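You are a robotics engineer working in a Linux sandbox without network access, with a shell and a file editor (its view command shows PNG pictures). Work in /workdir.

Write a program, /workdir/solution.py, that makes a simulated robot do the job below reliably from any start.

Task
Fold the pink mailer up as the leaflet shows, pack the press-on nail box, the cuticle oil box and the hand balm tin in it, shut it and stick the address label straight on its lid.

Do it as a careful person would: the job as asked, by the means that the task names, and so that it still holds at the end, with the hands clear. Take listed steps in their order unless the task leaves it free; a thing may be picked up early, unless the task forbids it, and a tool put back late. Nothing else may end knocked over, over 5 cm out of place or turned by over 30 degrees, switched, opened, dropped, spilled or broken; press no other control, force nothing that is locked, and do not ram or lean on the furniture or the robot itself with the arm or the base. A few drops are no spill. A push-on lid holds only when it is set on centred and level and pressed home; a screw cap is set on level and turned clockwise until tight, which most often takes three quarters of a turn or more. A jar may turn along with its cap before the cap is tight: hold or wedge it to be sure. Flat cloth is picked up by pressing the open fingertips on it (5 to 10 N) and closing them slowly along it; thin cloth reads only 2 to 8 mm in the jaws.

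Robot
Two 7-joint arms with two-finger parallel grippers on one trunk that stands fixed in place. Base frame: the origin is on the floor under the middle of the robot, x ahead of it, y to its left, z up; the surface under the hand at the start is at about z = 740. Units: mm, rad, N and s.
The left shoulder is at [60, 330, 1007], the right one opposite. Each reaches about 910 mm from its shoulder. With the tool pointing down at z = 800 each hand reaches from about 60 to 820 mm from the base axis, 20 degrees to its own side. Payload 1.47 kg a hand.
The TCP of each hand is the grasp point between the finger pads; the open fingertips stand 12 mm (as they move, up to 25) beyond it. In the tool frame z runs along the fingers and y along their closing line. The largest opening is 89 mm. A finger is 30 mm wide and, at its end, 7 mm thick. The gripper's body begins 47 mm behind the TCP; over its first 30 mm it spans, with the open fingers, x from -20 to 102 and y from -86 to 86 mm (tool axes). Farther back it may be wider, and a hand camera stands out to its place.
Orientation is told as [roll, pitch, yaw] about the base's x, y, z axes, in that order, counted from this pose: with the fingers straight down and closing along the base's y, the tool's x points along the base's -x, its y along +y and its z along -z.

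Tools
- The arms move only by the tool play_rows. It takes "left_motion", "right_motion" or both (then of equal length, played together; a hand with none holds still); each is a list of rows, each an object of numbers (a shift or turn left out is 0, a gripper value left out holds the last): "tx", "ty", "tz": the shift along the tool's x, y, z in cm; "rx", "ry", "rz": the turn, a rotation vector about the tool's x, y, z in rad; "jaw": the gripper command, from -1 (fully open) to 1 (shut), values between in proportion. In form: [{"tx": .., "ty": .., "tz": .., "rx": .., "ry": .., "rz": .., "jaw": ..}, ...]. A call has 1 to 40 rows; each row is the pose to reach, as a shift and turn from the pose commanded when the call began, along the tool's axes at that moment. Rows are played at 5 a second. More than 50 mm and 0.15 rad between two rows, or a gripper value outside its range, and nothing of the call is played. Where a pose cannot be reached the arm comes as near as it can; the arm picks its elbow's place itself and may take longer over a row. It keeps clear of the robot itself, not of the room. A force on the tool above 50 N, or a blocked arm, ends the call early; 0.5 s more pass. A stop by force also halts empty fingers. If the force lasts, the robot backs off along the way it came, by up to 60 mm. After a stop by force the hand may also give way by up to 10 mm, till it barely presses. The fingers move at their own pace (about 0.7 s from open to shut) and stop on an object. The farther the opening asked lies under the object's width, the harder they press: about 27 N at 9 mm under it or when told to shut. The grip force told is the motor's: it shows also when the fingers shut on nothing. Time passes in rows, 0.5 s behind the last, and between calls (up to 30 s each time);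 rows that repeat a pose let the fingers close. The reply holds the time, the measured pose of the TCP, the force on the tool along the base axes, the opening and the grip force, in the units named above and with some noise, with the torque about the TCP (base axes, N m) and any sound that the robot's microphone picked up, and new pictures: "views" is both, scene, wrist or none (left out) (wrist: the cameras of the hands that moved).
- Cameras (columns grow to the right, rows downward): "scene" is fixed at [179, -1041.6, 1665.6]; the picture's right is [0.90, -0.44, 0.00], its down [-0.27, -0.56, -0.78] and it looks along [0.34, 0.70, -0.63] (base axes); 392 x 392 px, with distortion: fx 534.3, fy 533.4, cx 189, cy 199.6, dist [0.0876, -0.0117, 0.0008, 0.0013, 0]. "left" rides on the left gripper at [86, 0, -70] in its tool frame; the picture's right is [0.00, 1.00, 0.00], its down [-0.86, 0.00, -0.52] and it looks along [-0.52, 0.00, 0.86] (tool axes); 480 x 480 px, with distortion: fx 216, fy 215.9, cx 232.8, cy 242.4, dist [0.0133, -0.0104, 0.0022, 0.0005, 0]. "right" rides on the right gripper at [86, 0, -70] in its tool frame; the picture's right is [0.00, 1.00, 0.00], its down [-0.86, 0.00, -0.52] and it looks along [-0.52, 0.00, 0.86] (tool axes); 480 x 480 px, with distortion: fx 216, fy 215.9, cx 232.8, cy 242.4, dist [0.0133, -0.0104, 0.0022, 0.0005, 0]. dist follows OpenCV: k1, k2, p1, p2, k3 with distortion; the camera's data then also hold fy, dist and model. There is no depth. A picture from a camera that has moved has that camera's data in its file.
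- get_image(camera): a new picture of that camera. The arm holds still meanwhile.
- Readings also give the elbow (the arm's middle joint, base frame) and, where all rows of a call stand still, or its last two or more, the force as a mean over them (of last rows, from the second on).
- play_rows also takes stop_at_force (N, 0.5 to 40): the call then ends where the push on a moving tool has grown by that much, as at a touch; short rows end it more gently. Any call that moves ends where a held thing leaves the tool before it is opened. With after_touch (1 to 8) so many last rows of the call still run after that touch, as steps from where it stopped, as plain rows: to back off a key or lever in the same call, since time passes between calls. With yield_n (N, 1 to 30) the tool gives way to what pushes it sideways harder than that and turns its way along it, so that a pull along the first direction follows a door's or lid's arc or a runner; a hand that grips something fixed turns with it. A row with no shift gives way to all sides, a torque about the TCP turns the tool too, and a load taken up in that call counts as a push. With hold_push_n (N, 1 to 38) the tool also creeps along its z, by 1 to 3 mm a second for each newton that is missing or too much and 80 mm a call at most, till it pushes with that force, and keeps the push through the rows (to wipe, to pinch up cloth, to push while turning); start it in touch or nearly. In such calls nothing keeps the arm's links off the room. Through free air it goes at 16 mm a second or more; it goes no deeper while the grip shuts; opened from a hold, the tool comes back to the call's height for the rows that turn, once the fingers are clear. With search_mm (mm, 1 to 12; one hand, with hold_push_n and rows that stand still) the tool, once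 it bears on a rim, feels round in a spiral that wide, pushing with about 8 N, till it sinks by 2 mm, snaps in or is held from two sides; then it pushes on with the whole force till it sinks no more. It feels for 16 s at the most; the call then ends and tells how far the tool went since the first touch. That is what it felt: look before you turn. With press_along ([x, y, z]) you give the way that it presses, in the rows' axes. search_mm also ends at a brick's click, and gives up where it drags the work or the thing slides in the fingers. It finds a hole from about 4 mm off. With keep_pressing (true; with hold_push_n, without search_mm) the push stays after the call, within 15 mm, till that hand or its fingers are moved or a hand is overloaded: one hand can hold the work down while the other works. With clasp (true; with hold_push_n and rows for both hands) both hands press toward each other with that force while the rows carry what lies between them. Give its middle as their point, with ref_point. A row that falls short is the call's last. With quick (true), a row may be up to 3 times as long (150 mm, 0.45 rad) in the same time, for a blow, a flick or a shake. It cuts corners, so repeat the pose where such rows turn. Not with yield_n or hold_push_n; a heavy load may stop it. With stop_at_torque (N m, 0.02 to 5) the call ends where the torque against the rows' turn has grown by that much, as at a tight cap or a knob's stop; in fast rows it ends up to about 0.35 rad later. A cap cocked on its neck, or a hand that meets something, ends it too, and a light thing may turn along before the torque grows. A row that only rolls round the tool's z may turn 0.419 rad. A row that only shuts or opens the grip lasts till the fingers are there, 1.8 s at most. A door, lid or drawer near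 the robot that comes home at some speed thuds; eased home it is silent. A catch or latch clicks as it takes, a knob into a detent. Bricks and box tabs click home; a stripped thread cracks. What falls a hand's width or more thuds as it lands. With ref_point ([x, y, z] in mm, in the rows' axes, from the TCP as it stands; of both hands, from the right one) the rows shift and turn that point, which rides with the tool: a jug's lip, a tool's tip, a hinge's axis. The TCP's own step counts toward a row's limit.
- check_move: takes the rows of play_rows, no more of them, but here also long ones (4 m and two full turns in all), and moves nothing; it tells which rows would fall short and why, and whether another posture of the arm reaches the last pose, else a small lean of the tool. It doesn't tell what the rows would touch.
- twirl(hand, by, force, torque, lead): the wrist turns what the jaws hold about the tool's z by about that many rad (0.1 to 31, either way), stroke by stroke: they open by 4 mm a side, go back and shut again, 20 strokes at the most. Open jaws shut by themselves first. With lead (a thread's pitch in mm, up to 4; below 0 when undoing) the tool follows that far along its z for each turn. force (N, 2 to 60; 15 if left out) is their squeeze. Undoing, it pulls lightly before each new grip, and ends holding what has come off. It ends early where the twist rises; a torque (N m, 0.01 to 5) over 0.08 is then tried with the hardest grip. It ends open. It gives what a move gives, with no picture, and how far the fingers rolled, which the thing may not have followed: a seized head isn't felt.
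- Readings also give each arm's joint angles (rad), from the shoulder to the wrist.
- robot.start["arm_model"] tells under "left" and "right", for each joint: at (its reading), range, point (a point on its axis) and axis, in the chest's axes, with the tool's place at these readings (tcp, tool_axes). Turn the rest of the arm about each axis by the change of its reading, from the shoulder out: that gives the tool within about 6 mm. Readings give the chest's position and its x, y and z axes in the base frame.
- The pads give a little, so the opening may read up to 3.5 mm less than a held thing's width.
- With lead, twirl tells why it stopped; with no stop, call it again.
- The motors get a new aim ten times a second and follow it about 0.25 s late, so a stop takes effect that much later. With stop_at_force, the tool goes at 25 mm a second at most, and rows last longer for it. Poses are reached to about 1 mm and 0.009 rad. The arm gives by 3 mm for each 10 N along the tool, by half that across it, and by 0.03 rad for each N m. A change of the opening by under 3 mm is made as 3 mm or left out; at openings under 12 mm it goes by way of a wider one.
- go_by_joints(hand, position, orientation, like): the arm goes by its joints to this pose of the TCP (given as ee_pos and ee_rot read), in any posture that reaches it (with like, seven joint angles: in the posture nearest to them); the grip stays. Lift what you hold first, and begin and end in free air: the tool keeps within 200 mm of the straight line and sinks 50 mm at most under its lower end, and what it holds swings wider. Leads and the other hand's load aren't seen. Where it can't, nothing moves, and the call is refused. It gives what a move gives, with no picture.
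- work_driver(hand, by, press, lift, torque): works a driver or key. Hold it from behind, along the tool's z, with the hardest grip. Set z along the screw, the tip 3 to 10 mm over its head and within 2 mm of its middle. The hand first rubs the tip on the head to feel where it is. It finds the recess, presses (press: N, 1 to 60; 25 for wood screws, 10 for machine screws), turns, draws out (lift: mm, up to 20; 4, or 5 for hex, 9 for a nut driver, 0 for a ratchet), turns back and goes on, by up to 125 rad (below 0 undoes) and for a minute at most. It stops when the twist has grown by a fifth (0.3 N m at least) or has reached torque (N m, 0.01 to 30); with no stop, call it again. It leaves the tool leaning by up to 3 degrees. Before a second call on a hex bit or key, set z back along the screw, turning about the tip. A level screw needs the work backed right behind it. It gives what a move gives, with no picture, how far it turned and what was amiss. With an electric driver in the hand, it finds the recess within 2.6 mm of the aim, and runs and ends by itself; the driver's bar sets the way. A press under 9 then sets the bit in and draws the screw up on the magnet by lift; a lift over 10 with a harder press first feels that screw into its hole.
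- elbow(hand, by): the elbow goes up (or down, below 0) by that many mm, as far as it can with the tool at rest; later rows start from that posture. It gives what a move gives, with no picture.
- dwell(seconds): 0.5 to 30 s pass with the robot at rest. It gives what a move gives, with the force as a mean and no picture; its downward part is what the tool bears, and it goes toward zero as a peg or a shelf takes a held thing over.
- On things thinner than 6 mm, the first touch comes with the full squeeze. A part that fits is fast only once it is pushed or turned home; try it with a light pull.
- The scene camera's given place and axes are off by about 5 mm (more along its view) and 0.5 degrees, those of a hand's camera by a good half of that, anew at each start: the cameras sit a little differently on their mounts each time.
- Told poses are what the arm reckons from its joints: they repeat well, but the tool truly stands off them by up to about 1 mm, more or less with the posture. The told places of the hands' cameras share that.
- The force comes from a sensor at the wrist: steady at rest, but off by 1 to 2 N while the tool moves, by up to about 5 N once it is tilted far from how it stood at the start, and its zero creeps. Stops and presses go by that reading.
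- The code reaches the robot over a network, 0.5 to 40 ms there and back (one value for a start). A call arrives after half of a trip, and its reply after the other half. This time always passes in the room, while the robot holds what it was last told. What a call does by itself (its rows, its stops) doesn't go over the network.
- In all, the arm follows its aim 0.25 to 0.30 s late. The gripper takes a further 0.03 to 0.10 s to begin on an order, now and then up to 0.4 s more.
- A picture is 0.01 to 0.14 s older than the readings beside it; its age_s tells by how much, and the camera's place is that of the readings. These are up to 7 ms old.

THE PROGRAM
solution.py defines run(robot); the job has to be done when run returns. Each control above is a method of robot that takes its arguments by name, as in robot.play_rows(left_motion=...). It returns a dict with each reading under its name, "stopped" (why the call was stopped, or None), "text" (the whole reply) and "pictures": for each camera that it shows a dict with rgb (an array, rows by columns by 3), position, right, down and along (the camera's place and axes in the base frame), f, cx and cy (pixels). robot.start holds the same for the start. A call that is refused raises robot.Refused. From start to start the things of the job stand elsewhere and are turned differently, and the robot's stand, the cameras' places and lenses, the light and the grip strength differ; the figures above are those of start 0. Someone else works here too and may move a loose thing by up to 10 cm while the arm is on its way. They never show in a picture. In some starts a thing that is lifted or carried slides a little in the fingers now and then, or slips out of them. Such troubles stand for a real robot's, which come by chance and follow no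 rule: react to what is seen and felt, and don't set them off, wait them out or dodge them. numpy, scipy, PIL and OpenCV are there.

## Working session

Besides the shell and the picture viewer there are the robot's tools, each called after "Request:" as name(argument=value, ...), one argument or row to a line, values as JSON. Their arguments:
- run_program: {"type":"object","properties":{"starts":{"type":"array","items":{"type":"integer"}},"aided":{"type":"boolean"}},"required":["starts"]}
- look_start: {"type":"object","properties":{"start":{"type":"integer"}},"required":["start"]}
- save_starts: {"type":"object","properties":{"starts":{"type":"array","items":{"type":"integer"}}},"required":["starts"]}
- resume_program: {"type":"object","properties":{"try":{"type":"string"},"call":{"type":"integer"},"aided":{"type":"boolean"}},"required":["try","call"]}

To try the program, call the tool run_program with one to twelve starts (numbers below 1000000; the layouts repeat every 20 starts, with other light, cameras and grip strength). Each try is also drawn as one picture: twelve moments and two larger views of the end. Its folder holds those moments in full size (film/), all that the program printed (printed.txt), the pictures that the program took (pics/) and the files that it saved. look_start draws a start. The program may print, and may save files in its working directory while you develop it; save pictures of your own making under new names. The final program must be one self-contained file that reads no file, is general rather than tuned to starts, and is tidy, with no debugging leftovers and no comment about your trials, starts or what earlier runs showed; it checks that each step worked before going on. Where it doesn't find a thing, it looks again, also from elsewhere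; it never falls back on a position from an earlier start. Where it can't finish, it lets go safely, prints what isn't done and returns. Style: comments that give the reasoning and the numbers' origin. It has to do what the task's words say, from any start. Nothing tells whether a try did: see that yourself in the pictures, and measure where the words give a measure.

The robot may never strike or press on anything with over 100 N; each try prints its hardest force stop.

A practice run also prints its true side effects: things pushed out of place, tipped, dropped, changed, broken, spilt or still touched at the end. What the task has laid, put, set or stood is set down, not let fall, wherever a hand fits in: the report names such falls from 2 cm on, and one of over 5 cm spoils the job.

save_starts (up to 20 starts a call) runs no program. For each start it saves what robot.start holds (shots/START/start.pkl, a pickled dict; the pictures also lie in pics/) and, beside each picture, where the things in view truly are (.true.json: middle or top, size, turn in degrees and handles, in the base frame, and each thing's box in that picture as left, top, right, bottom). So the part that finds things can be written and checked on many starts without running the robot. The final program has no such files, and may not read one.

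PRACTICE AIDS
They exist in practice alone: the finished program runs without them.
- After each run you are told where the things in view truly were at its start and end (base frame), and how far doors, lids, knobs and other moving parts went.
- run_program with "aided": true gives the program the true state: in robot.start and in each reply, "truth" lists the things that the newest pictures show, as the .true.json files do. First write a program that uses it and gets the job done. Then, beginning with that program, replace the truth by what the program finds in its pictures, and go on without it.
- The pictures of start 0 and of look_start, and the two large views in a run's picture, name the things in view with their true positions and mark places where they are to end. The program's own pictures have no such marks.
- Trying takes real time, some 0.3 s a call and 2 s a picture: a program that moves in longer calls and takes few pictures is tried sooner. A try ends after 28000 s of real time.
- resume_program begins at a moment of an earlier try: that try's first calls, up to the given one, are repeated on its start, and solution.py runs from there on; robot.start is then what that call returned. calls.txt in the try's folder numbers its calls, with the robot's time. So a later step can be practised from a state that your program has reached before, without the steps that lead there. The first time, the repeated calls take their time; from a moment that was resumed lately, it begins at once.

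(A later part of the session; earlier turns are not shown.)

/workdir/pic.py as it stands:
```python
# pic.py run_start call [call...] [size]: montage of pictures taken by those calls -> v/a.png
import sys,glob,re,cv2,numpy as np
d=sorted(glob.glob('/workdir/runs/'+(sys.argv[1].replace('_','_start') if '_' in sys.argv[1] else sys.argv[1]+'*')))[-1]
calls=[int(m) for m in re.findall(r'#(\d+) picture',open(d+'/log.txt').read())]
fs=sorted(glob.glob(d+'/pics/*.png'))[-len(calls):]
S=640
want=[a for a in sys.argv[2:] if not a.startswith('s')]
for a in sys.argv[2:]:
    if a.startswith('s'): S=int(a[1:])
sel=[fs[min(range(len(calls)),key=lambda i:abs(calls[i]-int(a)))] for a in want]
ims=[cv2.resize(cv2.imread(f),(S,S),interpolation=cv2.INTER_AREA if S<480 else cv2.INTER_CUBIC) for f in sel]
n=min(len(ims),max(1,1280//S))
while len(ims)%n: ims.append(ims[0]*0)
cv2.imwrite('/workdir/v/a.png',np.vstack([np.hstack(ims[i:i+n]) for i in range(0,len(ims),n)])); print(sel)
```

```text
truly, parts that move: pink mailer left inner wall turns from 90 (shut) to 0 (open) degrees: 0 at the start, 0 to 100.6 on the way, 92.4 at the end; pink mailer left wall top turns from 90 (shut) to 0 (open) degrees: 0 at the start, 0 to 98.3 on the way, 86.9 at the end; pink mailer left outer wall turns from 90 (shut) to 0 (open) degrees: -0 at the start, -2.2 to 90.5 on the way, 89.5 at the end; pink mailer left back ear turns from 90 (shut) to 0 (open) degrees: 0 at the start, -0.4 to 90.1 on the way, 89.5 at the end; pink mailer right front ear turns from 90 (shut) to 0 (open) degrees: -0 at the start, -0 to 90.6 on the way, 89.5 at the end; pink mailer left front ear turns from 90 (shut) to 0 (open) degrees: -0 at the start, -0 to 90.1 on the way, 89.5 at the end; pink mailer front wall turns from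 90 (shut) to 0 (open) degrees: 0 at the start, -19.7 to 92.1 on the way, 89.4 at the end; pink mailer right outer wall turns from 90 (shut) to 0 (open) degrees: -0 at the start, -0 to 90.4 on the way, 89.5 at the end
END

start 50: the program ran to its end; ended at 555 s after 322 calls; force stops 0; side effects: none; picture: runs/073_start50/film.png
truly, at the start (base frame, mm): pink mailer middle [592.0, -117.0, 741.0], turned -112.0 degrees; press-on nail box middle [588.0, 176.0, 748.0], turned -103.0 degrees; pink mailer inside top [596.0, -119.0, 743.0], turned -112.0 degrees; cuticle oil box middle [664.0, 184.0, 750.0], turned -82.0 degrees; hand balm tin middle [737.0, 144.0, 749.0], turned -86.0 degrees; address label middle [656.0, -427.0, 815.0], turned -103.0 degrees; pink mailer right front ear middle [466.0, -197.0, 741.0], turned to -0.0 degrees (shut 90.0, open 0.0); pink mailer right outer wall middle [544.0, -236.0, 741.0], turned to -0.0 degrees (shut 90.0, open 0.0); pink mailer right wall top middle [532.0, -266.0, 741.0], turned to 0.0 degrees (shut 90.0, open 0.0); pink mailer right inner wall middle [520.0, -296.0, 741.0], turned to 0.0 degrees (shut 90.0, open 0.0); pink mailer front wall middle [510.0, -84.0, 741.0], turned to 0.0 degrees (shut 90.0, open 0.0); pink mailer left front ear middle [557.0, 28.0, 741.0], turned to -0.0 degrees (shut 90.0, open 0.0); pink mailer right back ear middle [627.0, -262.0, 741.0], turned to 0.0 degrees (shut 90.0, open 0.0); pink mailer back wall middle [674.0, -150.0, 741.0], turned to -0.0 degrees (shut 90.0, open 0.0); pink mailer left inner wall middle [664.0, 62.0, 741.0], turned to 0.0 degrees (shut 90.0, open 0.0); pink mailer left wall top middle [652.0, 32.0, 741.0], turned to 0.0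 degrees (shut 90.0, open 0.0)
truly, at the end (base frame, mm): pink mailer middle [514.0, -129.0, 741.0], turned -92.0 degrees; press-on nail box middle [514.0, -80.0, 751.0], turned 178.0 degrees; pink mailer inside top [518.0, -129.0, 743.0], turned -92.0 degrees; cuticle oil box middle [516.0, -120.0, 753.0], turned 177.0 degrees; hand balm tin middle [501.0, -171.0, 752.0], turned -64.0 degrees; address label middle [656.0, -427.0, 815.0], turned -103.0 degrees; pink mailer left lid wing middle [557.0, -46.0, 860.0], turned to 99.5 degrees (shut 90.0, open 0.0); pink mailer right lid wing middle [552.0, -212.0, 860.0], turned to 103.5 degrees (shut 90.0, open 0.0); pink mailer left wall top middle [517.0, -33.0, 801.0], turned to 87.7 degrees (shut 90.0, open 0.0); pink mailer right wall top middle [511.0, -224.0, 801.0], turned to 88.5 degrees (shut 90.0, open 0.0); pink mailer left outer wall middle [517.0, -30.0, 771.0], turned to 89.5 degrees (shut 90.0, open 0.0); pink mailer right outer wall middle [511.0, -227.0, 771.0], turned to 89.5 degrees (shut 90.0, open 0.0); pink mailer left front ear middle [484.0, -32.0, 770.0], turned to 89.5 degrees (shut 90.0, open 0.0); pink mailer right front ear middle [478.0, -223.0, 770.0], turned to 89.5 degrees (shut 90.0, open 0.0); pink mailer left inner wall middle [517.0, -37.0, 772.0], turned to 91.6 degrees (shut 90.0, open 0.0); pink mailer right inner wall middle [511.0, -220.0, 772.0], turned to 90.8 degrees (shut 90.0, open 0.0)
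truly, parts that move: pink mailer right front ear turns from 90 (shut) to 0 (open) degrees: -0 at the start, -0 to 90.9 on the way, 89.5 at the end; pink mailer right outer wall turns from 90 (shut) to 0 (open) degrees: -0 at the start, -0 to 90.4 on the way, 89.5 at the end; pink mailer right wall top turns from 90 (shut) to 0 (open) degrees: 0 at the start, 0 to 99.2 on the way, 88.5 at the end; pink mailer right inner wall turns from 90 (shut) to 0 (open) degrees: 0 at the start, 0 to 100.8 on the way, 90.8 at the end; pink mailer front wall turns from 90 (shut) to 0 (open) degrees: 0 at the start, -22.2 to 90.7 on the way, 89.8 at the end; pink mailer left front ear turns from 90 (shut) to 0 (open) degrees: -0 at the start, -0 to 90 on the way, 89.5 at the end; pink mailer right back ear turns from 90 (shut) to 0 (open) degrees: 0 at the start, -0.1 to 90.5 on the way, 89.5 at the end; pink mailer back wall turns from 90 (shut) to 0 (open) degrees: -0 at the start, -0 to 137.8 on the way, 90.2 at the end
TROUBLE in 10 call 262
Could not shut the lid: a pose was out of reach.
TROUBLE in 10 call 289
Could not shut the lid: a pose was out of reach.
TROUBLE in 10 call 316
Could not shut the lid: a pose was out of reach.
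Not done: fold the lid's flaps, shut the lid, lay the label on, press the label down.
END

start 51: the program ran to its end; ended at 557 s after 297 calls; force stops 0; side effects: none; picture: runs/073_start51/film.png
truly, at the start (base frame, mm): pink mailer middle [566.0, -60.0, 741.0], turned -103.0 degrees; press-on nail box middle [506.0, 219.0, 748.0], turned -41.0 degrees; pink mailer inside top [570.0, -61.0, 743.0], turned -103.0 degrees; cuticle oil box middle [595.0, 239.0, 750.0], turned -92.0 degrees; hand balm tin middle [702.0, 168.0, 749.0], turned -77.0 degrees; address label middle [538.0, -395.0, 815.0], turned -90.0 degrees; pink mailer left front ear middle [508.0, 78.0, 741.0], turned to -0.0 degrees (shut 90.0, open 0.0); pink mailer left inner wall middle [609.0, 129.0, 741.0], turned to 0.0 degrees (shut 90.0, open 0.0); pink mailer left wall top middle [602.0, 97.0, 741.0], turned to 0.0 degrees (shut 90.0, open 0.0); pink mailer right front ear middle [454.0, -158.0, 741.0], turned to -0.0 degrees (shut 90.0, open 0.0); pink mailer left outer wall middle [594.0, 65.0, 741.0], turned to -0.0 degrees (shut 90.0, open 0.0); pink mailer front wall middle [480.0, -40.0, 741.0], turned to 0.0 degrees (shut 90.0, open 0.0); pink mailer right outer wall middle [537.0, -184.0, 741.0], turned to -0.0 degrees (shut 90.0, open 0.0); pink mailer right wall top middle [530.0, -216.0, 741.0], turned to 0.0 degrees (shut 90.0, open 0.0); pink mailer right inner wall middle [523.0, -248.0, 741.0], turned to 0.0 degrees (shut 90.0, open 0.0); pink mailer left back ear middle [678.0, 39.0, 741.0], turned to 0.0 degrees (shut 90.0, open 0.0)
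truly, at the end (base frame, mm): pink mailer middle [449.0, -111.0, 741.0], turned -89.0 degrees; address label middle [451.0, -130.0, 800.0], turned -89.0 degrees; pink mailer right wall top middle [450.0, -206.0, 801.0], turned to 88.5 degrees (shut 90.0, open 0.0); label feeder middle [589.0, -395.0, 777.0], turned -90.0 degrees; pink mailer left wall top middle [448.0, -16.0, 801.0], turned to 85.3 degrees (shut 90.0, open 0.0); pink mailer right outer wall middle [450.0, -209.0, 771.0], turned to 89.5 degrees (shut 90.0, open 0.0); pink mailer left outer wall middle [448.0, -12.0, 771.0], turned to 89.5 degrees (shut 90.0, open 0.0); pink mailer right inner wall middle [450.0, -202.0, 772.0], turned to 90.8 degrees (shut 90.0, open 0.0); pink mailer left inner wall middle [448.0, -19.0, 772.0], turned to 94.0 degrees (shut 90.0, open 0.0); pink mailer left lid wing middle [449.0, -25.0, 776.0], turned to 92.0 degrees (shut 90.0, open 0.0); pink mailer right lid wing middle [450.0, -193.0, 777.0], turned to 103.2 degrees (shut 90.0, open 0.0); pink mailer lid middle [450.0, -111.0, 798.0], turned to 91.5 degrees (shut 90.0, open 0.0); pink mailer front wall middle [390.0, -111.0, 771.0], turned to 89.4 degrees (shut 90.0, open 0.0); pink mailer tuck flap middle [393.0, -111.0, 770.0], turned to 88.1 degrees (shut 90.0, open 0.0); pink mailer back wall middle [508.0, -110.0, 771.0], turned to 90.8 degrees (shut 90.0, open 0.0)
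truly, parts that move: pink mailer left front ear turns from 90 (shut) to 0 (open) degrees: -0 at the start, -0 to 90.1 on the way, 89.5 at the end; pink mailer left inner wall turns from 90 (shut) to 0 (open) degrees: 0 at the start, 0 to 100.9 on the way, 94 at the end; pink mailer left wall top turns from 90 (shut) to 0 (open) degrees: 0 at the start, 0 to 98.1 on the way, 85.3 at the end; pink mailer right front ear turns from 90 (shut) to 0 (open) degrees: -0 at the start, -0 to 91 on the way, 89.5 at the end; pink mailer left outer wall turns from 90 (shut) to 0 (open) degrees: -0 at the start, -1.9 to 90.5 on the way, 89.5 at the end; pink mailer front wall turns from 90 (shut) to 0 (open) degrees: 0 at the start, -27.1 to 90.7 on the way, 89.4 at the end; pink mailer right outer wall turns from 90 (shut) to 0 (open) degrees: -0 at the start, -0 to 90.4 on the way, 89.5 at the end; pink mailer right wall top turns from 90 (shut) to 0 (open) degrees: 0 at the start, 0 to 99.3 on the way, 88.5 at the end
END

start 52: the program ran to its end; ended at 610 s after 321 calls; force stops 0; side effects: none; picture: runs/073_start52/film.png
truly, at the start (base frame, mm): pink mailer middle [487.0, -73.0, 741.0], turned -73.0 degrees; press-on nail box middle [515.0, 199.0, 748.0], turned -177.0 degrees; pink mailer inside top [490.0, -72.0, 743.0], turned -73.0 degrees; cuticle oil box middle [571.0, 279.0, 750.0], turned -37.0 degrees; hand balm tin middle [663.0, 185.0, 749.0], turned -95.0 degrees; address label middle [524.0, -391.0, 815.0], turned -86.0 degrees; pink mailer right front ear middle [440.0, -215.0, 741.0], turned to -0.0 degrees (shut 90.0, open 0.0); pink mailer right wall top middle [535.0, -227.0, 741.0], turned to 0.0 degrees (shut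 90.0, open 0.0); pink mailer right outer wall middle [525.0, -196.0, 741.0], turned to -0.0 degrees (shut 90.0, open 0.0); pink mailer right inner wall middle [544.0, -258.0, 741.0], turned to 0.0 degrees (shut 90.0, open 0.0); label feeder middle [575.0, -388.0, 777.0], turned -86.0 degrees; pink mailer right back ear middle [606.0, -163.0, 741.0], turned to 0.0 degrees (shut 90.0, open 0.0); pink mailer front wall middle [402.0, -100.0, 741.0], turned to 0.0 degrees (shut 90.0, open 0.0); pink mailer back wall middle [571.0, -47.0, 741.0], turned to -0.0 degrees (shut 90.0, open 0.0); pink mailer right lid wing middle [688.0, -124.0, 741.0], turned to 0.0 degrees (shut 90.0, open 0.0); pink mailer left front ear middle [367.0, 16.0, 741.0], turned to -0.0 degrees (shut 90.0, open 0.0)
truly, at the end (base frame, mm): pink mailer middle [454.0, -111.0, 741.0], turned -90.0 degrees; address label middle [456.0, -131.0, 801.0], turned -91.0 degrees; label feeder middle [575.0, -388.0, 777.0], turned -86.0 degrees; pink mailer right wall top middle [455.0, -206.0, 801.0], turned to 89.0 degrees (shut 90.0, open 0.0); pink mailer left wall top middle [454.0, -16.0, 801.0], turned to 84.3 degrees (shut 90.0, open 0.0); pink mailer right outer wall middle [455.0, -209.0, 771.0], turned to 89.5 degrees (shut 90.0, open 0.0); pink mailer left outer wall middle [454.0, -12.0, 771.0], turned to 89.6 degrees (shut 90.0, open 0.0); pink mailer right inner wall middle [455.0, -202.0, 772.0], turned to 90.3 degrees (shut 90.0, open 0.0); pink mailer left inner wall middle [454.0, -19.0, 772.0], turned to 95.0 degrees (shut 90.0, open 0.0); pink mailer left lid wing middle [454.0, -24.0, 776.0], turned to 91.4 degrees (shut 90.0, open 0.0); pink mailer lid middle [455.0, -111.0, 798.0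], turned to 91.4 degrees (shut 90.0, open 0.0); pink mailer front wall middle [395.0, -111.0, 771.0], turned to 89.4 degrees (shut 90.0, open 0.0); pink mailer tuck flap middle [398.0, -111.0, 770.0], turned to 88.1 degrees (shut 90.0, open 0.0); pink mailer back wall middle [513.0, -110.0, 771.0], turned to 90.9 degrees (shut 90.0, open 0.0)
truly, parts that move: pink mailer right front ear turns from 90 (shut) to 0 (open) degrees: -0 at the start, -0 to 91 on the way, 89.5 at the end; pink mailer right wall top turns from 90 (shut) to 0 (open) degrees: 0 at the start, 0 to 99.2 on the way, 89 at the end; pink mailer right outer wall turns from 90 (shut) to 0 (open) degrees: -0 at the start, -0 to 90.4 on the way, 89.5 at the end; pink mailer right inner wall turns from 90 (shut) to 0 (open) degrees: 0 at the start, 0 to 100.7 on the way, 90.3 at the end; pink mailer right back ear turns from 90 (shut) to 0 (open) degrees: 0 at the start, 0 to 90.8 on the way, 89.5 at the end; pink mailer front wall turns from 90 (shut) to 0 (open) degrees: 0 at the start, -23.5 to 91.3 on the way, 89.4 at the end; pink mailer back wall turns from 90 (shut) to 0 (open) degrees: -0 at the start, -0 to 138 on the way, 90.9 at the end; pink mailer right lid wing turns from 90 (shut) to 0 (open) degrees: 0 at the start, 0 to 172 on the way, 103.2 at the end
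END

start 54: the program ran to its end; ended at 555 s after 289 calls; force stops 0; side effects: none; picture: runs/073_start54/film.png
truly, at the start (base frame, mm): pink mailer middle [558.0, 16.0, 741.0], turned -91.0 degrees; press-on nail box middle [493.0, 326.0, 748.0], turned 27.0 degrees; pink mailer inside top [562.0, 16.0, 743.0], turned -91.0 degrees; cuticle oil box middle [615.0, 331.0, 750.0], turned 22.0 degrees; hand balm tin middle [695.0, 258.0, 749.0], turned -82.0 degrees; address label middle [601.0, -344.0, 815.0], turned -95.0 degrees; pink mailer left inner wall middle [561.0, 209.0, 741.0], turned to 0.0 degrees (shut 90.0, open 0.0); pink mailer left front ear middle [472.0, 138.0, 741.0], turned to -0.0 degrees (shut 90.0, open 0.0); pink mailer left wall top middle [560.0, 177.0, 741.0], turned to 0.0 degrees (shut 90.0, open 0.0); pink mailer right front ear middle [469.0, -104.0, 741.0], turned to -0.0 degrees (shut 90.0, open 0.0); pink mailer left outer wall middle [560.0, 144.0, 741.0], turned to -0.0 degrees (shut 90.0, open 0.0); pink mailer right wall top middle [555.0, -145.0, 741.0], turned to 0.0 degrees (shut 90.0, open 0.0); pink mailer right inner wall middle [555.0, -177.0, 741.0], turned to 0.0 degrees (shut 90.0, open 0.0); pink mailer right outer wall middle [556.0, -112.0, 741.0], turned to -0.0 degrees (shut 90.0, open 0.0); pink mailer front wall middle [470.0, 17.0, 741.0], turned to 0.0 degrees (shut 90.0, open 0.0); pink mailer left back ear middle [647.0, 136.0, 741.0], turned to 0.0 degrees (shut 90.0, open 0.0)
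truly, at the end (base frame, mm): pink mailer middle [452.0, -59.0, 741.0], turned -90.0 degrees; address label middle [454.0, -81.0, 800.0], turned -92.0 degrees; pink mailer right wall top middle [452.0, -154.0, 801.0], turned to 90.2 degrees (shut 90.0, open 0.0); pink mailer left wall top middle [452.0, 36.0, 801.0], turned to 84.4 degrees (shut 90.0, open 0.0); pink mailer right outer wall middle [452.0, -157.0, 771.0], turned to 89.5 degrees (shut 90.0, open 0.0); pink mailer left outer wall middle [452.0, 40.0, 771.0], turned to 89.6 degrees (shut 90.0, open 0.0); pink mailer right inner wall middle [452.0, -150.0, 771.0], turned to 89.1 degrees (shut 90.0, open 0.0); pink mailer left inner wall middle [452.0, 32.0, 772.0], turned to 94.9 degrees (shut 90.0, open 0.0); pink mailer left lid wing middle [453.0, 27.0, 776.0], turned to 91.8 degrees (shut 90.0, open 0.0); pink mailer right lid wing middle [452.0, -141.0, 777.0], turned to 103.2 degrees (shut 90.0, open 0.0); label feeder middle [652.0, -348.0, 777.0], turned -95.0 degrees; pink mailer lid middle [453.0, -59.0, 798.0], turned to 91.4 degrees (shut 90.0, open 0.0); pink mailer front wall middle [393.0, -59.0, 771.0], turned to 89.4 degrees (shut 90.0, open 0.0); pink mailer tuck flap middle [396.0, -59.0, 770.0], turned to 88.1 degrees (shut 90.0, open 0.0); pink mailer back wall middle [511.0, -59.0, 771.0], turned to 90.9 degrees (shut 90.0, open 0.0)
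truly, parts that move: pink mailer left inner wall turns from 90 (shut) to 0 (open) degrees: 0 at the start, 0 to 99.6 on the way, 94.9 at the end; pink mailer left front ear turns from 90 (shut) to 0 (open) degrees: -0 at the start, -0 to 90.1 on the way, 89.5 at the end; pink mailer left wall top turns from 90 (shut) to 0 (open) degrees: 0 at the start, 0 to 98.3 on the way, 84.4 at the end; pink mailer right front ear turns from 90 (shut) to 0 (open) degrees: -0 at the start, -0 to 91 on the way, 89.5 at the end; pink mailer left outer wall turns from 90 (shut) to 0 (open) degrees: -0 at the start, -2.1 to 90.5 on the way, 89.6 at the end; pink mailer right wall top turns from 90 (shut) to 0 (open) degrees: 0 at the start, 0 to 99.4 on the way, 90.2 at the end; pink mailer right inner wall turns from 90 (shut) to 0 (open) degrees: 0 at the start, 0 to 99.9 on the way, 89.1 at the end; pink mailer right outer wall turns from 90 (shut) to 0 (open) degrees: -0 at the start, -0 to 90.4 on the way, 89.5 at the end
END

start 55: the program ran to its end; ended at 554 s after 291 calls; force stops 0; side effects: none; picture: runs/073_start55/film.png
truly, at the start (base frame, mm): pink mailer middle [562.0, -9.0, 741.0], turned -59.0 degrees; press-on nail box middle [519.0, 304.0, 748.0], turned 7.0 degrees; pink mailer inside top [565.0, -7.0, 743.0], turned -59.0 degrees; cuticle oil box middle [632.0, 285.0, 750.0], turned -88.0 degrees; hand balm tin middle [695.0, 259.0, 749.0], turned -85.0 degrees; address label middle [556.0, -308.0, 815.0], turned -80.0 degrees; pink mailer front wall middle [486.0, -54.0, 741.0], turned to 0.0 degrees (shut 90.0, open 0.0); pink mailer left front ear middle [424.0, 50.0, 741.0], turned to -0.0 degrees (shut 90.0, open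 0.0); pink mailer left inner wall middle [462.0, 157.0, 741.0], turned to 0.0 degrees (shut 90.0, open 0.0); pink mailer right front ear middle [550.0, -157.0, 741.0], turned to -0.0 degrees (shut 90.0, open 0.0); pink mailer left wall top middle [479.0, 129.0, 741.0], turned to 0.0 degrees (shut 90.0, open 0.0); pink mailer left outer wall middle [496.0, 101.0, 741.0], turned to -0.0 degrees (shut 90.0, open 0.0); pink mailer right outer wall middle [628.0, -118.0, 741.0], turned to -0.0 degrees (shut 90.0, open 0.0); pink mailer left back ear middle [574.0, 140.0, 741.0], turned to 0.0 degrees (shut 90.0, open 0.0); pink mailer right wall top middle [645.0, -146.0, 741.0], turned to 0.0 degrees (shut 90.0, open 0.0); label feeder middle [606.0, -299.0, 777.0], turned -80.0 degrees
truly, at the end (base frame, mm): pink mailer middle [452.0, -41.0, 741.0], turned -90.0 degrees; address label middle [453.0, -62.0, 800.0], turned -90.0 degrees; pink mailer left wall top middle [452.0, 55.0, 801.0], turned to 86.3 degrees (shut 90.0, open 0.0); pink mailer right wall top middle [453.0, -136.0, 801.0], turned to 84.8 degrees (shut 90.0, open 0.0); label feeder middle [606.0, -299.0, 777.0], turned -80.0 degrees; pink mailer left outer wall middle [452.0, 58.0, 771.0], turned to 89.5 degrees (shut 90.0, open 0.0); pink mailer right outer wall middle [453.0, -139.0, 771.0], turned to 89.5 degrees (shut 90.0, open 0.0); pink mailer left lid wing middle [452.0, 46.0, 776.0], turned to 91.1 degrees (shut 90.0, open 0.0); pink mailer left inner wall middle [452.0, 51.0, 772.0], turned to 93.0 degrees (shut 90.0, open 0.0); pink mailer right inner wall middle [453.0, -132.0, 772.0], turned to 94.4 degrees (shut 90.0, open 0.0); pink mailer right lid wing middle [453.0, -123.0,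 777.0], turned to 103.2 degrees (shut 90.0, open 0.0); pink mailer lid middle [453.0, -41.0, 798.0], turned to 91.4 degrees (shut 90.0, open 0.0); pink mailer front wall middle [393.0, -41.0, 771.0], turned to 89.4 degrees (shut 90.0, open 0.0); pink mailer tuck flap middle [396.0, -41.0, 770.0], turned to 88.1 degrees (shut 90.0, open 0.0); pink mailer back wall middle [511.0, -40.0, 771.0], turned to 90.9 degrees (shut 90.0, open 0.0)
truly, parts that move: pink mailer front wall turns from 90 (shut) to 0 (open) degrees: 0 at the start, -21.5 to 91.6 on the way, 89.4 at the end; pink mailer left front ear turns from 90 (shut) to 0 (open) degrees: -0 at the start, -0 to 90.1 on the way, 89.5 at the end; pink mailer left inner wall turns from 90 (shut) to 0 (open) degrees: 0 at the start, 0 to 101.1 on the way, 93 at the end; pink mailer right front ear turns from 90 (shut) to 0 (open) degrees: -0 at the start, -0 to 90.6 on the way, 89.5 at the end; pink mailer left wall top turns from 90 (shut) to 0 (open) degrees: 0 at the start, 0 to 98.7 on the way, 86.3 at the end; pink mailer left outer wall turns from 90 (shut) to 0 (open) degrees: -0 at the start, -1.9 to 90.5 on the way, 89.5 at the end; pink mailer right outer wall turns from 90 (shut) to 0 (open) degrees: -0 at the start, -0 to 90.4 on the way, 89.5 at the end; pink mailer left back ear turns from 90 (shut) to 0 (open) degrees: 0 at the start, -0.2 to 90.1 on the way, 89.5 at the end
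END

start 57: the program ran to its end; ended at 557 s after 290 calls; force stops 0; side effects: none; picture: runs/073_start57/film.png
truly, at the start (base frame, mm): pink mailer middle [560.0, 21.0, 741.0], turned -110.0 degrees; press-on nail box middle [499.0, 339.0, 748.0], turned 12.0 degrees; pink mailer inside top [563.0, 20.0, 743.0], turned -110.0 degrees; cuticle oil box middle [620.0, 318.0, 750.0], turned -110.0 degrees; hand balm tin middle [706.0, 291.0, 749.0], turned -79.0 degrees; address label middle [602.0, -306.0, 815.0], turned -78.0 degrees; pink mailer right front ear middle [437.0, -63.0, 741.0], turned to -0.0 degrees (shut 90.0, open 0.0); pink mailer right wall top middle [505.0, -130.0, 741.0], turned to 0.0 degrees (shut 90.0, open 0.0); pink mailer right inner wall middle [494.0, -161.0, 741.0], turned to 0.0 degrees (shut 90.0, open 0.0); pink mailer right outer wall middle [516.0, -100.0, 741.0], turned to -0.0 degrees (shut 90.0, open 0.0); pink mailer left front ear middle [519.0, 164.0, 741.0], turned to -0.0 degrees (shut 90.0, open 0.0); pink mailer right back ear middle [601.0, -123.0, 741.0], turned to 0.0 degrees (shut 90.0, open 0.0); pink mailer front wall middle [477.0, 51.0, 741.0], turned to 0.0 degrees (shut 90.0, open 0.0); pink mailer left inner wall middle [625.0, 203.0, 741.0], turned to 0.0 degrees (shut 90.0, open 0.0); pink mailer left wall top middle [614.0, 172.0, 741.0], turned to 0.0 degrees (shut 90.0, open 0.0); pink mailer left outer wall middle [603.0, 141.0, 741.0], turned to -0.0 degrees (shut 90.0, open 0.0)
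truly, at the end (base frame, mm): pink mailer middle [451.0, -61.0, 741.0], turned -90.0 degrees; address label middle [452.0, -82.0, 801.0], turned -89.0 degrees; pink mailer right wall top middle [451.0, -156.0, 801.0], turned to 89.3 degrees (shut 90.0, open 0.0); pink mailer left wall top middle [450.0, 34.0, 801.0], turned to 86.6 degrees (shut 90.0, open 0.0); pink mailer right outer wall middle [451.0, -159.0, 771.0], turned to 89.5 degrees (shut 90.0, open 0.0); pink mailer right inner wall middle [451.0, -152.0, 772.0], turned to 90.0 degrees (shut 90.0, open 0.0); pink mailer left outer wall middle [450.0, 38.0, 771.0], turned to 89.5 degrees (shut 90.0, open 0.0); pink mailer right lid wing middle [451.0, -143.0, 777.0], turned to 103.2 degrees (shut 90.0, open 0.0); pink mailer left inner wall middle [450.0, 31.0, 772.0], turned to 92.7 degrees (shut 90.0, open 0.0); pink mailer left lid wing middle [450.0, 26.0, 776.0], turned to 91.7 degrees (shut 90.0, open 0.0); label feeder middle [651.0, -295.0, 777.0], turned -78.0 degrees; pink mailer lid middle [451.0, -61.0, 798.0], turned to 91.2 degrees (shut 90.0, open 0.0); pink mailer front wall middle [391.0, -61.0, 771.0], turned to 89.3 degrees (shut 90.0, open 0.0); pink mailer tuck flap middle [394.0, -61.0, 770.0], turned to 88.4 degrees (shut 90.0, open 0.0); pink mailer back wall middle [509.0, -60.0, 771.0], turned to 91.1 degrees (shut 90.0, open 0.0)
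truly, parts that move: pink mailer right front ear turns from 90 (shut) to 0 (open) degrees: -0 at the start, -0 to 91.1 on the way, 89.5 at the end; pink mailer right wall top turns from 90 (shut) to 0 (open) degrees: 0 at the start, 0 to 98.9 on the way, 89.3 at the end; pink mailer right inner wall turns from 90 (shut) to 0 (open) degrees: 0 at the start, 0 to 100.1 on the way, 90 at the end; pink mailer right outer wall turns from 90 (shut) to 0 (open) degrees: -0 at the start, -0 to 90.4 on the way, 89.5 at the end; pink mailer left front ear turns from 90 (shut) to 0 (open) degrees: -0 at the start, -0 to 90.1 on the way, 89.5 at the end; pink mailer right back ear turns from 90 (shut) to 0 (open) degrees: 0 at the start, -0.2 to 91 on the way, 89.5 at the end; pink mailer front wall turns from 90 (shut) to 0 (open) degrees: 0 at the start, -21.5 to 92.2 on the way, 89.3 at the end; pink mailer left inner wall turns from 90 (shut) to 0 (open) degrees: 0 at the start, 0 to 100.2 on the way, 92.7 at the end
END

start 58: the program ran to its end; ended at 564 s after 301 calls; force stops 0; side effects: none; picture: runs/073_start58/film.png
truly, at the start (base frame, mm): pink mailer middle [488.0, 1.0, 741.0], turned -76.0 degrees; press-on nail box middle [475.0, 316.0, 748.0], turned -123.0 degrees; pink mailer inside top [492.0, 2.0, 743.0], turned -76.0 degrees; cuticle oil box middle [562.0, 262.0, 750.0], turned -83.0 degrees; hand balm tin middle [631.0, 247.0, 749.0], turned -81.0 degrees; address label middle [484.0, -355.0, 815.0], turned -74.0 degrees; pink mailer left inner wall middle [440.0, 188.0, 741.0], turned to 0.0 degrees (shut 90.0, open 0.0); pink mailer right front ear middle [434.0, -138.0, 741.0], turned to -0.0 degrees (shut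 90.0, open 0.0); pink mailer right outer wall middle [520.0, -123.0, 741.0], turned to -0.0 degrees (shut 90.0, open 0.0); pink mailer left wall top middle [448.0, 157.0, 741.0], turned to 0.0 degrees (shut 90.0, open 0.0); pink mailer right wall top middle [528.0, -154.0, 741.0], turned to 0.0 degrees (shut 90.0, open 0.0); pink mailer right inner wall middle [536.0, -186.0, 741.0], turned to 0.0 degrees (shut 90.0, open 0.0); pink mailer front wall middle [403.0, -21.0, 741.0], turned to 0.0 degrees (shut 90.0, open 0.0); pink mailer left outer wall middle [456.0, 125.0, 741.0], turned to -0.0 degrees (shut 90.0, open 0.0); pink mailer left back ear middle [543.0, 140.0, 741.0], turned to 0.0 degrees (shut 90.0, open 0.0); pink mailer right back ear middle [603.0, -94.0, 741.0], turned to 0.0 degrees (shut 90.0, open 0.0)
truly, at the end (base frame, mm): pink mailer middle [405.0, -58.0, 741.0], turned -89.0 degrees; address label middle [407.0, -80.0, 800.0], turned -90.0 degrees; label feeder middle [533.0, -341.0, 777.0], turned -74.0 degrees; pink mailer right wall top middle [405.0, -153.0, 801.0], turned to 88.2 degrees (shut 90.0, open 0.0); pink mailer left wall top middle [404.0, 37.0, 801.0], turned to 82.6 degrees (shut 90.0, open 0.0); pink mailer right outer wall middle [406.0, -157.0, 771.0], turned to 89.5 degrees (shut 90.0, open 0.0); pink mailer right inner wall middle [405.0, -150.0, 772.0], turned to 91.1 degrees (shut 90.0, open 0.0); pink mailer left outer wall middle [404.0, 40.0, 771.0], turned to 89.6 degrees (shut 90.0, open 0.0); pink mailer right lid wing middle [406.0, -140.0, 777.0], turned to 103.2 degrees (shut 90.0, open 0.0); pink mailer left inner wall middle [404.0, 33.0, 772.0], turned to 96.6 degrees (shut 90.0, open 0.0); pink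 mailer left lid wing middle [404.0, 28.0, 776.0], turned to 91.8 degrees (shut 90.0, open 0.0); pink mailer lid middle [405.0, -58.0, 798.0], turned to 91.5 degrees (shut 90.0, open 0.0); pink mailer front wall middle [345.0, -59.0, 771.0], turned to 89.4 degrees (shut 90.0, open 0.0); pink mailer tuck flap middle [348.0, -59.0, 770.0], turned to 88.1 degrees (shut 90.0, open 0.0); pink mailer back wall middle [463.0, -58.0, 771.0], turned to 90.8 degrees (shut 90.0, open 0.0)
truly, parts that move: pink mailer left inner wall turns from 90 (shut) to 0 (open) degrees: 0 at the start, 0 to 104.4 on the way, 96.6 at the end; pink mailer right front ear turns from 90 (shut) to 0 (open) degrees: -0 at the start, -0 to 91 on the way, 89.5 at the end; pink mailer right outer wall turns from 90 (shut) to 0 (open) degrees: -0 at the start, -0 to 90.4 on the way, 89.5 at the end; pink mailer left wall top turns from 90 (shut) to 0 (open) degrees: 0 at the start, 0 to 98.1 on the way, 82.6 at the end; pink mailer right wall top turns from 90 (shut) to 0 (open) degrees: 0 at the start, 0 to 98.2 on the way, 88.2 at the end; pink mailer right inner wall turns from 90 (shut) to 0 (open) degrees: 0 at the start, 0 to 100.9 on the way, 91.1 at the end; pink mailer front wall turns from 90 (shut) to 0 (open) degrees: 0 at the start, -24.4 to 91.9 on the way, 89.4 at the end; pink mailer left outer wall turns from 90 (shut) to 0 (open) degrees: -0 at the start, -2 to 90.5 on the way, 89.6 at the end
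END

start 59: the program ran to its end; ended at 134 s after 85 calls; force stops 0; side effects: none; picture: runs/073_start59/film.png
truly, at the start (base frame, mm): pink mailer middle [507.0, -167.0, 741.0], turned -57.0 degrees; press-on nail box middle [451.0, 178.0, 748.0], turned 115.0 degrees; pink mailer inside top [510.0, -165.0, 743.0], turned -57.0 degrees; cuticle oil box middle [555.0, 234.0, 750.0], turned 9.0 degrees; hand balm tin middle [639.0, 122.0, 749.0], turned -96.0 degrees; address label middle [482.0, -438.0, 815.0], turned -100.0 degrees; pink mailer left inner wall middle [401.0, -6.0, 741.0], turned to 0.0 degrees (shut 90.0, open 0.0); pink mailer left back ear middle [513.0, -18.0, 741.0], turned to 0.0 degrees (shut 90.0, open 0.0); pink mailer left wall top middle [419.0, -33.0, 741.0], turned to 0.0 degrees (shut 90.0, open 0.0); pink mailer front wall middle [433.0, -216.0, 741.0], turned to 0.0 degrees (shut 90.0, open 0.0); pink mailer left outer wall middle [437.0, -60.0, 741.0], turned to -0.0 degrees (shut 90.0, open 0.0); pink mailer left lid wing middle [595.0, 20.0, 741.0], turned to 0.0 degrees (shut 90.0, open 0.0); pink mailer left front ear middle [367.0, -114.0, 741.0], turned to -0.0 degrees (shut 90.0, open 0.0); pink mailer right front ear middle [500.0, -317.0, 741.0], turned to -0.0 degrees (shut 90.0, open 0.0); pink mailer back wall middle [581.0, -119.0, 741.0], turned to -0.0 degrees (shut 90.0, open 0.0); pink mailer right outer wall middle [577.0, -275.0, 741.0], turned to -0.0 degrees (shut 90.0, open 0.0)
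truly, at the end (base frame, mm): pink mailer middle [315.0, -50.0, 741.0], turned -90.0 degrees; press-on nail box middle [451.0, 178.0, 748.0], turned 115.0 degrees; pink mailer inside top [319.0, -50.0, 743.0], turned -90.0 degrees; cuticle oil box middle [555.0, 234.0, 750.0], turned 9.0 degrees; hand balm tin middle [639.0, 122.0, 749.0], turned -96.0 degrees; address label middle [482.0, -438.0, 815.0], turned -100.0 degrees; pink mailer left inner wall middle [314.0, 143.0, 742.0], turned to 0.0 degrees (shut 90.0, open 0.0); pink mailer right inner wall middle [317.0, -243.0, 742.0], turned to 0.0 degrees (shut 90.0, open 0.0); pink mailer right wall top middle [317.0, -211.0, 742.0], turned to 0.0 degrees (shut 90.0, open 0.0); pink mailer left wall top middle [314.0, 111.0, 742.0], turned to 0.0 degrees (shut 90.0, open 0.0); pink mailer right outer wall middle [316.0, -178.0, 742.0], turned to 0.0 degrees (shut 90.0, open 0.0); pink mailer left outer wall middle [314.0, 78.0, 742.0], turned to 0.0 degrees (shut 90.0, open 0.0); pink mailer right front ear middle [229.0, -172.0, 741.0], turned to 0.0 degrees (shut 90.0, open 0.0); pink mailer left front ear middle [227.0, 71.0, 741.0], turned to 0.0 degrees (shut 90.0, open 0.0); pink mailer right back ear middle [403.0, -170.0, 742.0], turned to 0.0 degrees (shut 90.0, open 0.0); pink mailer left back ear middle [402.0, 72.0, 742.0], turned to 0.0 degrees (shut 90.0, open 0.0)
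truly, parts that move: pink mailer left inner wall turns from 90 (shut) to 0 (open) degrees: 0 at the start, 0 to 0 on the way, 0 at the end; pink mailer left back ear turns from 90 (shut) to 0 (open) degrees: 0 at the start, 0 to 0 on the way, 0 at the end; pink mailer left wall top turns from 90 (shut) to 0 (open) degrees: 0 at the start, 0 to 0 on the way, 0 at the end; pink mailer front wall turns from 90 (shut) to 0 (open) degrees: 0 at the start, 0 to 0 on the way, -0 at the end; pink mailer left outer wall turns from 90 (shut) to 0 (open) degrees: -0 at the start, -0 to -0 on the way, 0 at the end; pink mailer left lid wing turns from 90 (shut) to 0 (open) degrees: 0 at the start, 0 to 0 on the way, 0 at the end; pink mailer left front ear turns from 90 (shut) to 0 (open) degrees: -0 at the start, -0 to -0 on the way, 0 at the end; pink mailer right front ear turns from 90 (shut) to 0 (open) degrees: -0 at the start, -0 to -0 on the way, 0 at the end
TROUBLE in 1 call 32
Could not raise the front wall: a pose was out of reach.
TROUBLE in 1 call 53
Could not raise the front wall: a pose was out of reach.
TROUBLE in 1 call 74
Could not raise the front wall: a pose was out of reach.
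Not done: raise the front wall, raise the back wall, fold the left ears in, fold the right ears in, roll the left side wall, roll the right side wall, set the tray in place, pack the goods, fold the lid's flaps, shut the lid, lay the label on, press the label down.
END
```

```bash
cd /workdir
python3 lc.py 073_59 "==== STEP 1" 22 | cut -c1-330; echo; python3 lc.py 073_50 "==== STEP 10" 9 | cut -c1-330
```

```text
==== STEP 1 raise the front wall call 16
ROOM [317.7 -45.  740.3]
#17 push_to_edge:805/fly t=19.9  l6r6   |l[473 16 884] F[0 0 0] w0.0/20 q[54 20 -18 105 4 62 157] |r[658 -272 884] F[0 0 0] w0.0/20 q[-4 28 14 95 -15 56 74] T (507 -167 741 -57 0)
FIT pink mailer agree 975 like 0.99 [0.99, 1.0] x=507.1 y=-165.9 yaw=-57.1 ERR [ 0.1  1.1 -0.1] 
#20 push_to_edge:809 t=21.5  l3r3   |l[473 16 768] F[0 0 0] w0.0/20 q[53 31 -16 110 8 47 155] |r[658 -271 768] F[0 0 0] w0.0/20 q[-3 39 12 98 -20 42 78]
#21 push_to_edge:812 t=29.4  l37r37 push=4  |l[380 126 766] F[1 -1 3] w0.0/19 q[51 9 -17 145 -6 30 130] |r[380 -216 766] F[2 -1 4] w0.0/20 q[10 3 11 153 -15 27 125] T (317 -47 741 -90 0)
#22 push_to_edge:813 t=31.6  l4r4   |l[384 126 883] F[0 0 0] w0.0/20 q[51 -7 -16 139 -10 53 132] |r[386 -216 883] F[0 0 0] w0.0/20 q[11 -15 11 147 -4 51 115] T (316 -47 741 -90 0)
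FIT pink mailer agree 531 like 0.98 [0.98, 0.99] x=316.9 y=-46.0 yaw=-90.0 ERR [0.9 1.  0. ] 
ROOM [317.7 -45.  740.3]
#25 raise_front_wall:903/hover/fly t=33.5  l5   |l[286 244 995] F[0 0 0] w0.0/20 q[43 -51 -17 151 -13 79 125]
#26 raise_front_wall:903/hover/turn:261 t=38.0 go_by_joints  hand=left position=[286.6436752247636, 243.9882785353454, 995.2564907715769] like=[0.36377214532613966, 0.0, 0.0, 2.632, 0.0, 1.1344640137963142, -1.2070241814
#27 pin:874/fly t=39.6  r5   |r[359 -69 807] F[-2 1 -1] w0.0/20 q[18 7 12 140 37 44 93]
#28 _split:1661 t=40.4  r1   |r[359 -69 772] F[-1 1 -1] w0.0/20 q[19 13 12 140 40 39 89]
#29 pin:876/press t=42.2  r6 push=25 keepTrue  |r[359 -69 769] F[-9 -4 26] w0.0/19 q[19 13 12 140 40 38 90]
#30 raise_front_wall:905/fly t=44.6  l9   |l[152 -60 789] F[0 0 0] w0.0/20 q[-14 -34 107 145 2 27 4]
#31 _split:1661 t=45.3  l40  !! left hand out of reach, approached as far as the arm can: row 1 (row 1: the arm would meet the robot's body; short by 13.0 mm and 0.0 rad) |l[156 -60 766] F[0 0 0] w0.0/20 q[-20 -36 113 145 3 23 4]
#32 _split:1661 t=46.1  l40  !! left hand out of reach, approached as far as the arm can: row 1 (row 1: the arm would meet the robot's body; short by 24.0 mm and 0.0 rad)
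TROUBLE a pose was out of reach
#35 clear_hands:703/grip/_split:1661 t=47.8  l4   |l[155 -60 767] F[1 0 2] w22.0/0 q[-19 -36 113 145 3 23 5]
#36 _split:1661 t=48.8  l2   |l[118 -60 826] F[0 0 0] w22.0/0 q[0 -32 96 144 0 36 7]
#37 clear_hands:705/hover/fly t=51.3  l9   |l[285 244 995] F[0 0 0] w88.7/0 q[28 -49 -5 151 -4 78 -65]
#38 clear_hands:705/hover/turn:261 t=55.5 go_by_joints  hand=left position=[286.6436752247636, 243.9882785353454, 995.2564907715769] like=[0.36377214532613966, 0.0, 0.0, 2.639, 0.0, 1.1344640137963142, 1.9345684721210363

==== STEP 10 shut the lid call 255
#256 shut_lid:1426/hover/fly t=476.9  l7   |l[468 138 995] F[0 1 0] w88.8/0 q[27 -5 -2 118 0 67 115] |r[584 -306 928] F[-1 0 -1] w45.6/0 q[-23 34 13 84 28 91 49] T BW=90 L=-4 RBE=90 RFE=90 RIW=91 RLW=104 ROW=90 RWT=88 TF=74 (503 -154 741 -90 0)
#257 shut_lid:1427/inspect/fly t=478.8  r7   |r[478 -293 950] F[0 0 0] w88.8/0 q[-10 -9 14 129 3 59 93] T FW=90
FIT pink mailer agree 765 like 0.97 [0.97, 0.95] x=502.8 y=-153.5 yaw=-89.9 back=89.9 lid=-3.3 flap=77.9 wing-1=94.9 wing+1=99.1 ERR [-0.2  0.5  0.1]
#260 _split:1661 t=480.0  r2   |r[478 -292 1000] F[0 0 -1] w88.8/0 q[-10 -11 14 123 3 68 93] T LLW=92
#261 shut_lid:1433/fly t=481.8  r5   |r[570 -164 981] F[-1 1 -1] w52.0/0 q[6 52 18 39 -1 122 111] T LWT=88
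#262 _split:1661 t=482.7  r23  !! right hand out of reach, approached as far as the arm can: row 2 (row 2: the arm is stretched; short by 23.0 mm and 0.07 rad) |r[570 -164 957] F[-1 1 -1] w52.0/0 q[10 64 18 21 -2 131 111]
TROUBLE a pose was out of reach
#265 clear_hands:705/hover/fly t=483.6  l1   |l[472 136 995] F[1 1 0] w88.8/0 q[27 -4 -2 117 0 67 115]
```

```bash
cd /workdir && grep -h "edge" runs/07[13]*/log.txt | grep -oE "edge [0-9.]+" | tr '\n' ' '; cat edges.json | cut -c1-400; python3 pic.py 073_59 2 3 5 6 8 9 s420
```

```text
edge 381.2786464668991 edge 432.00681408423566 edge 382.25230068539713 edge 380.3605023877491 edge 380.9484141114972 edge 332.31260098380454 edge 381.5749709261528 edge 331.9933372651892 edge 381.239355303902 edge 332.354321818539 edge 381.560584445024 edge 430.7806242770529 edge 382.6454784108761 edge 330.9040104642286 edge 381.6496208944043 edge 380.881442195262 edge 383.52608732764895 edge 330.68360678813656 edge 233.68852258042472 {"0": 381, "1": 425, "2": 328, "3": 383, "4": 377, "5": 378, "6": 380, "7": 330, "8": 333, "9": 377, "10": 429, "11": 375, "12": 327, "13": 380, "14": 376, "15": 378, "16": 330, "17": 380, "18": 334, "19": 327}
['/workdir/runs/073_start59/pics/003_left.png', '/workdir/runs/073_start59/pics/003_left.png', '/workdir/runs/073_start59/pics/004_right.png', '/workdir/runs/073_start59/pics/007_left.png', '/workdir/runs/073_start59/pics/008_right.png', '/workdir/runs/073_start59/pics/010_left.png']
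```

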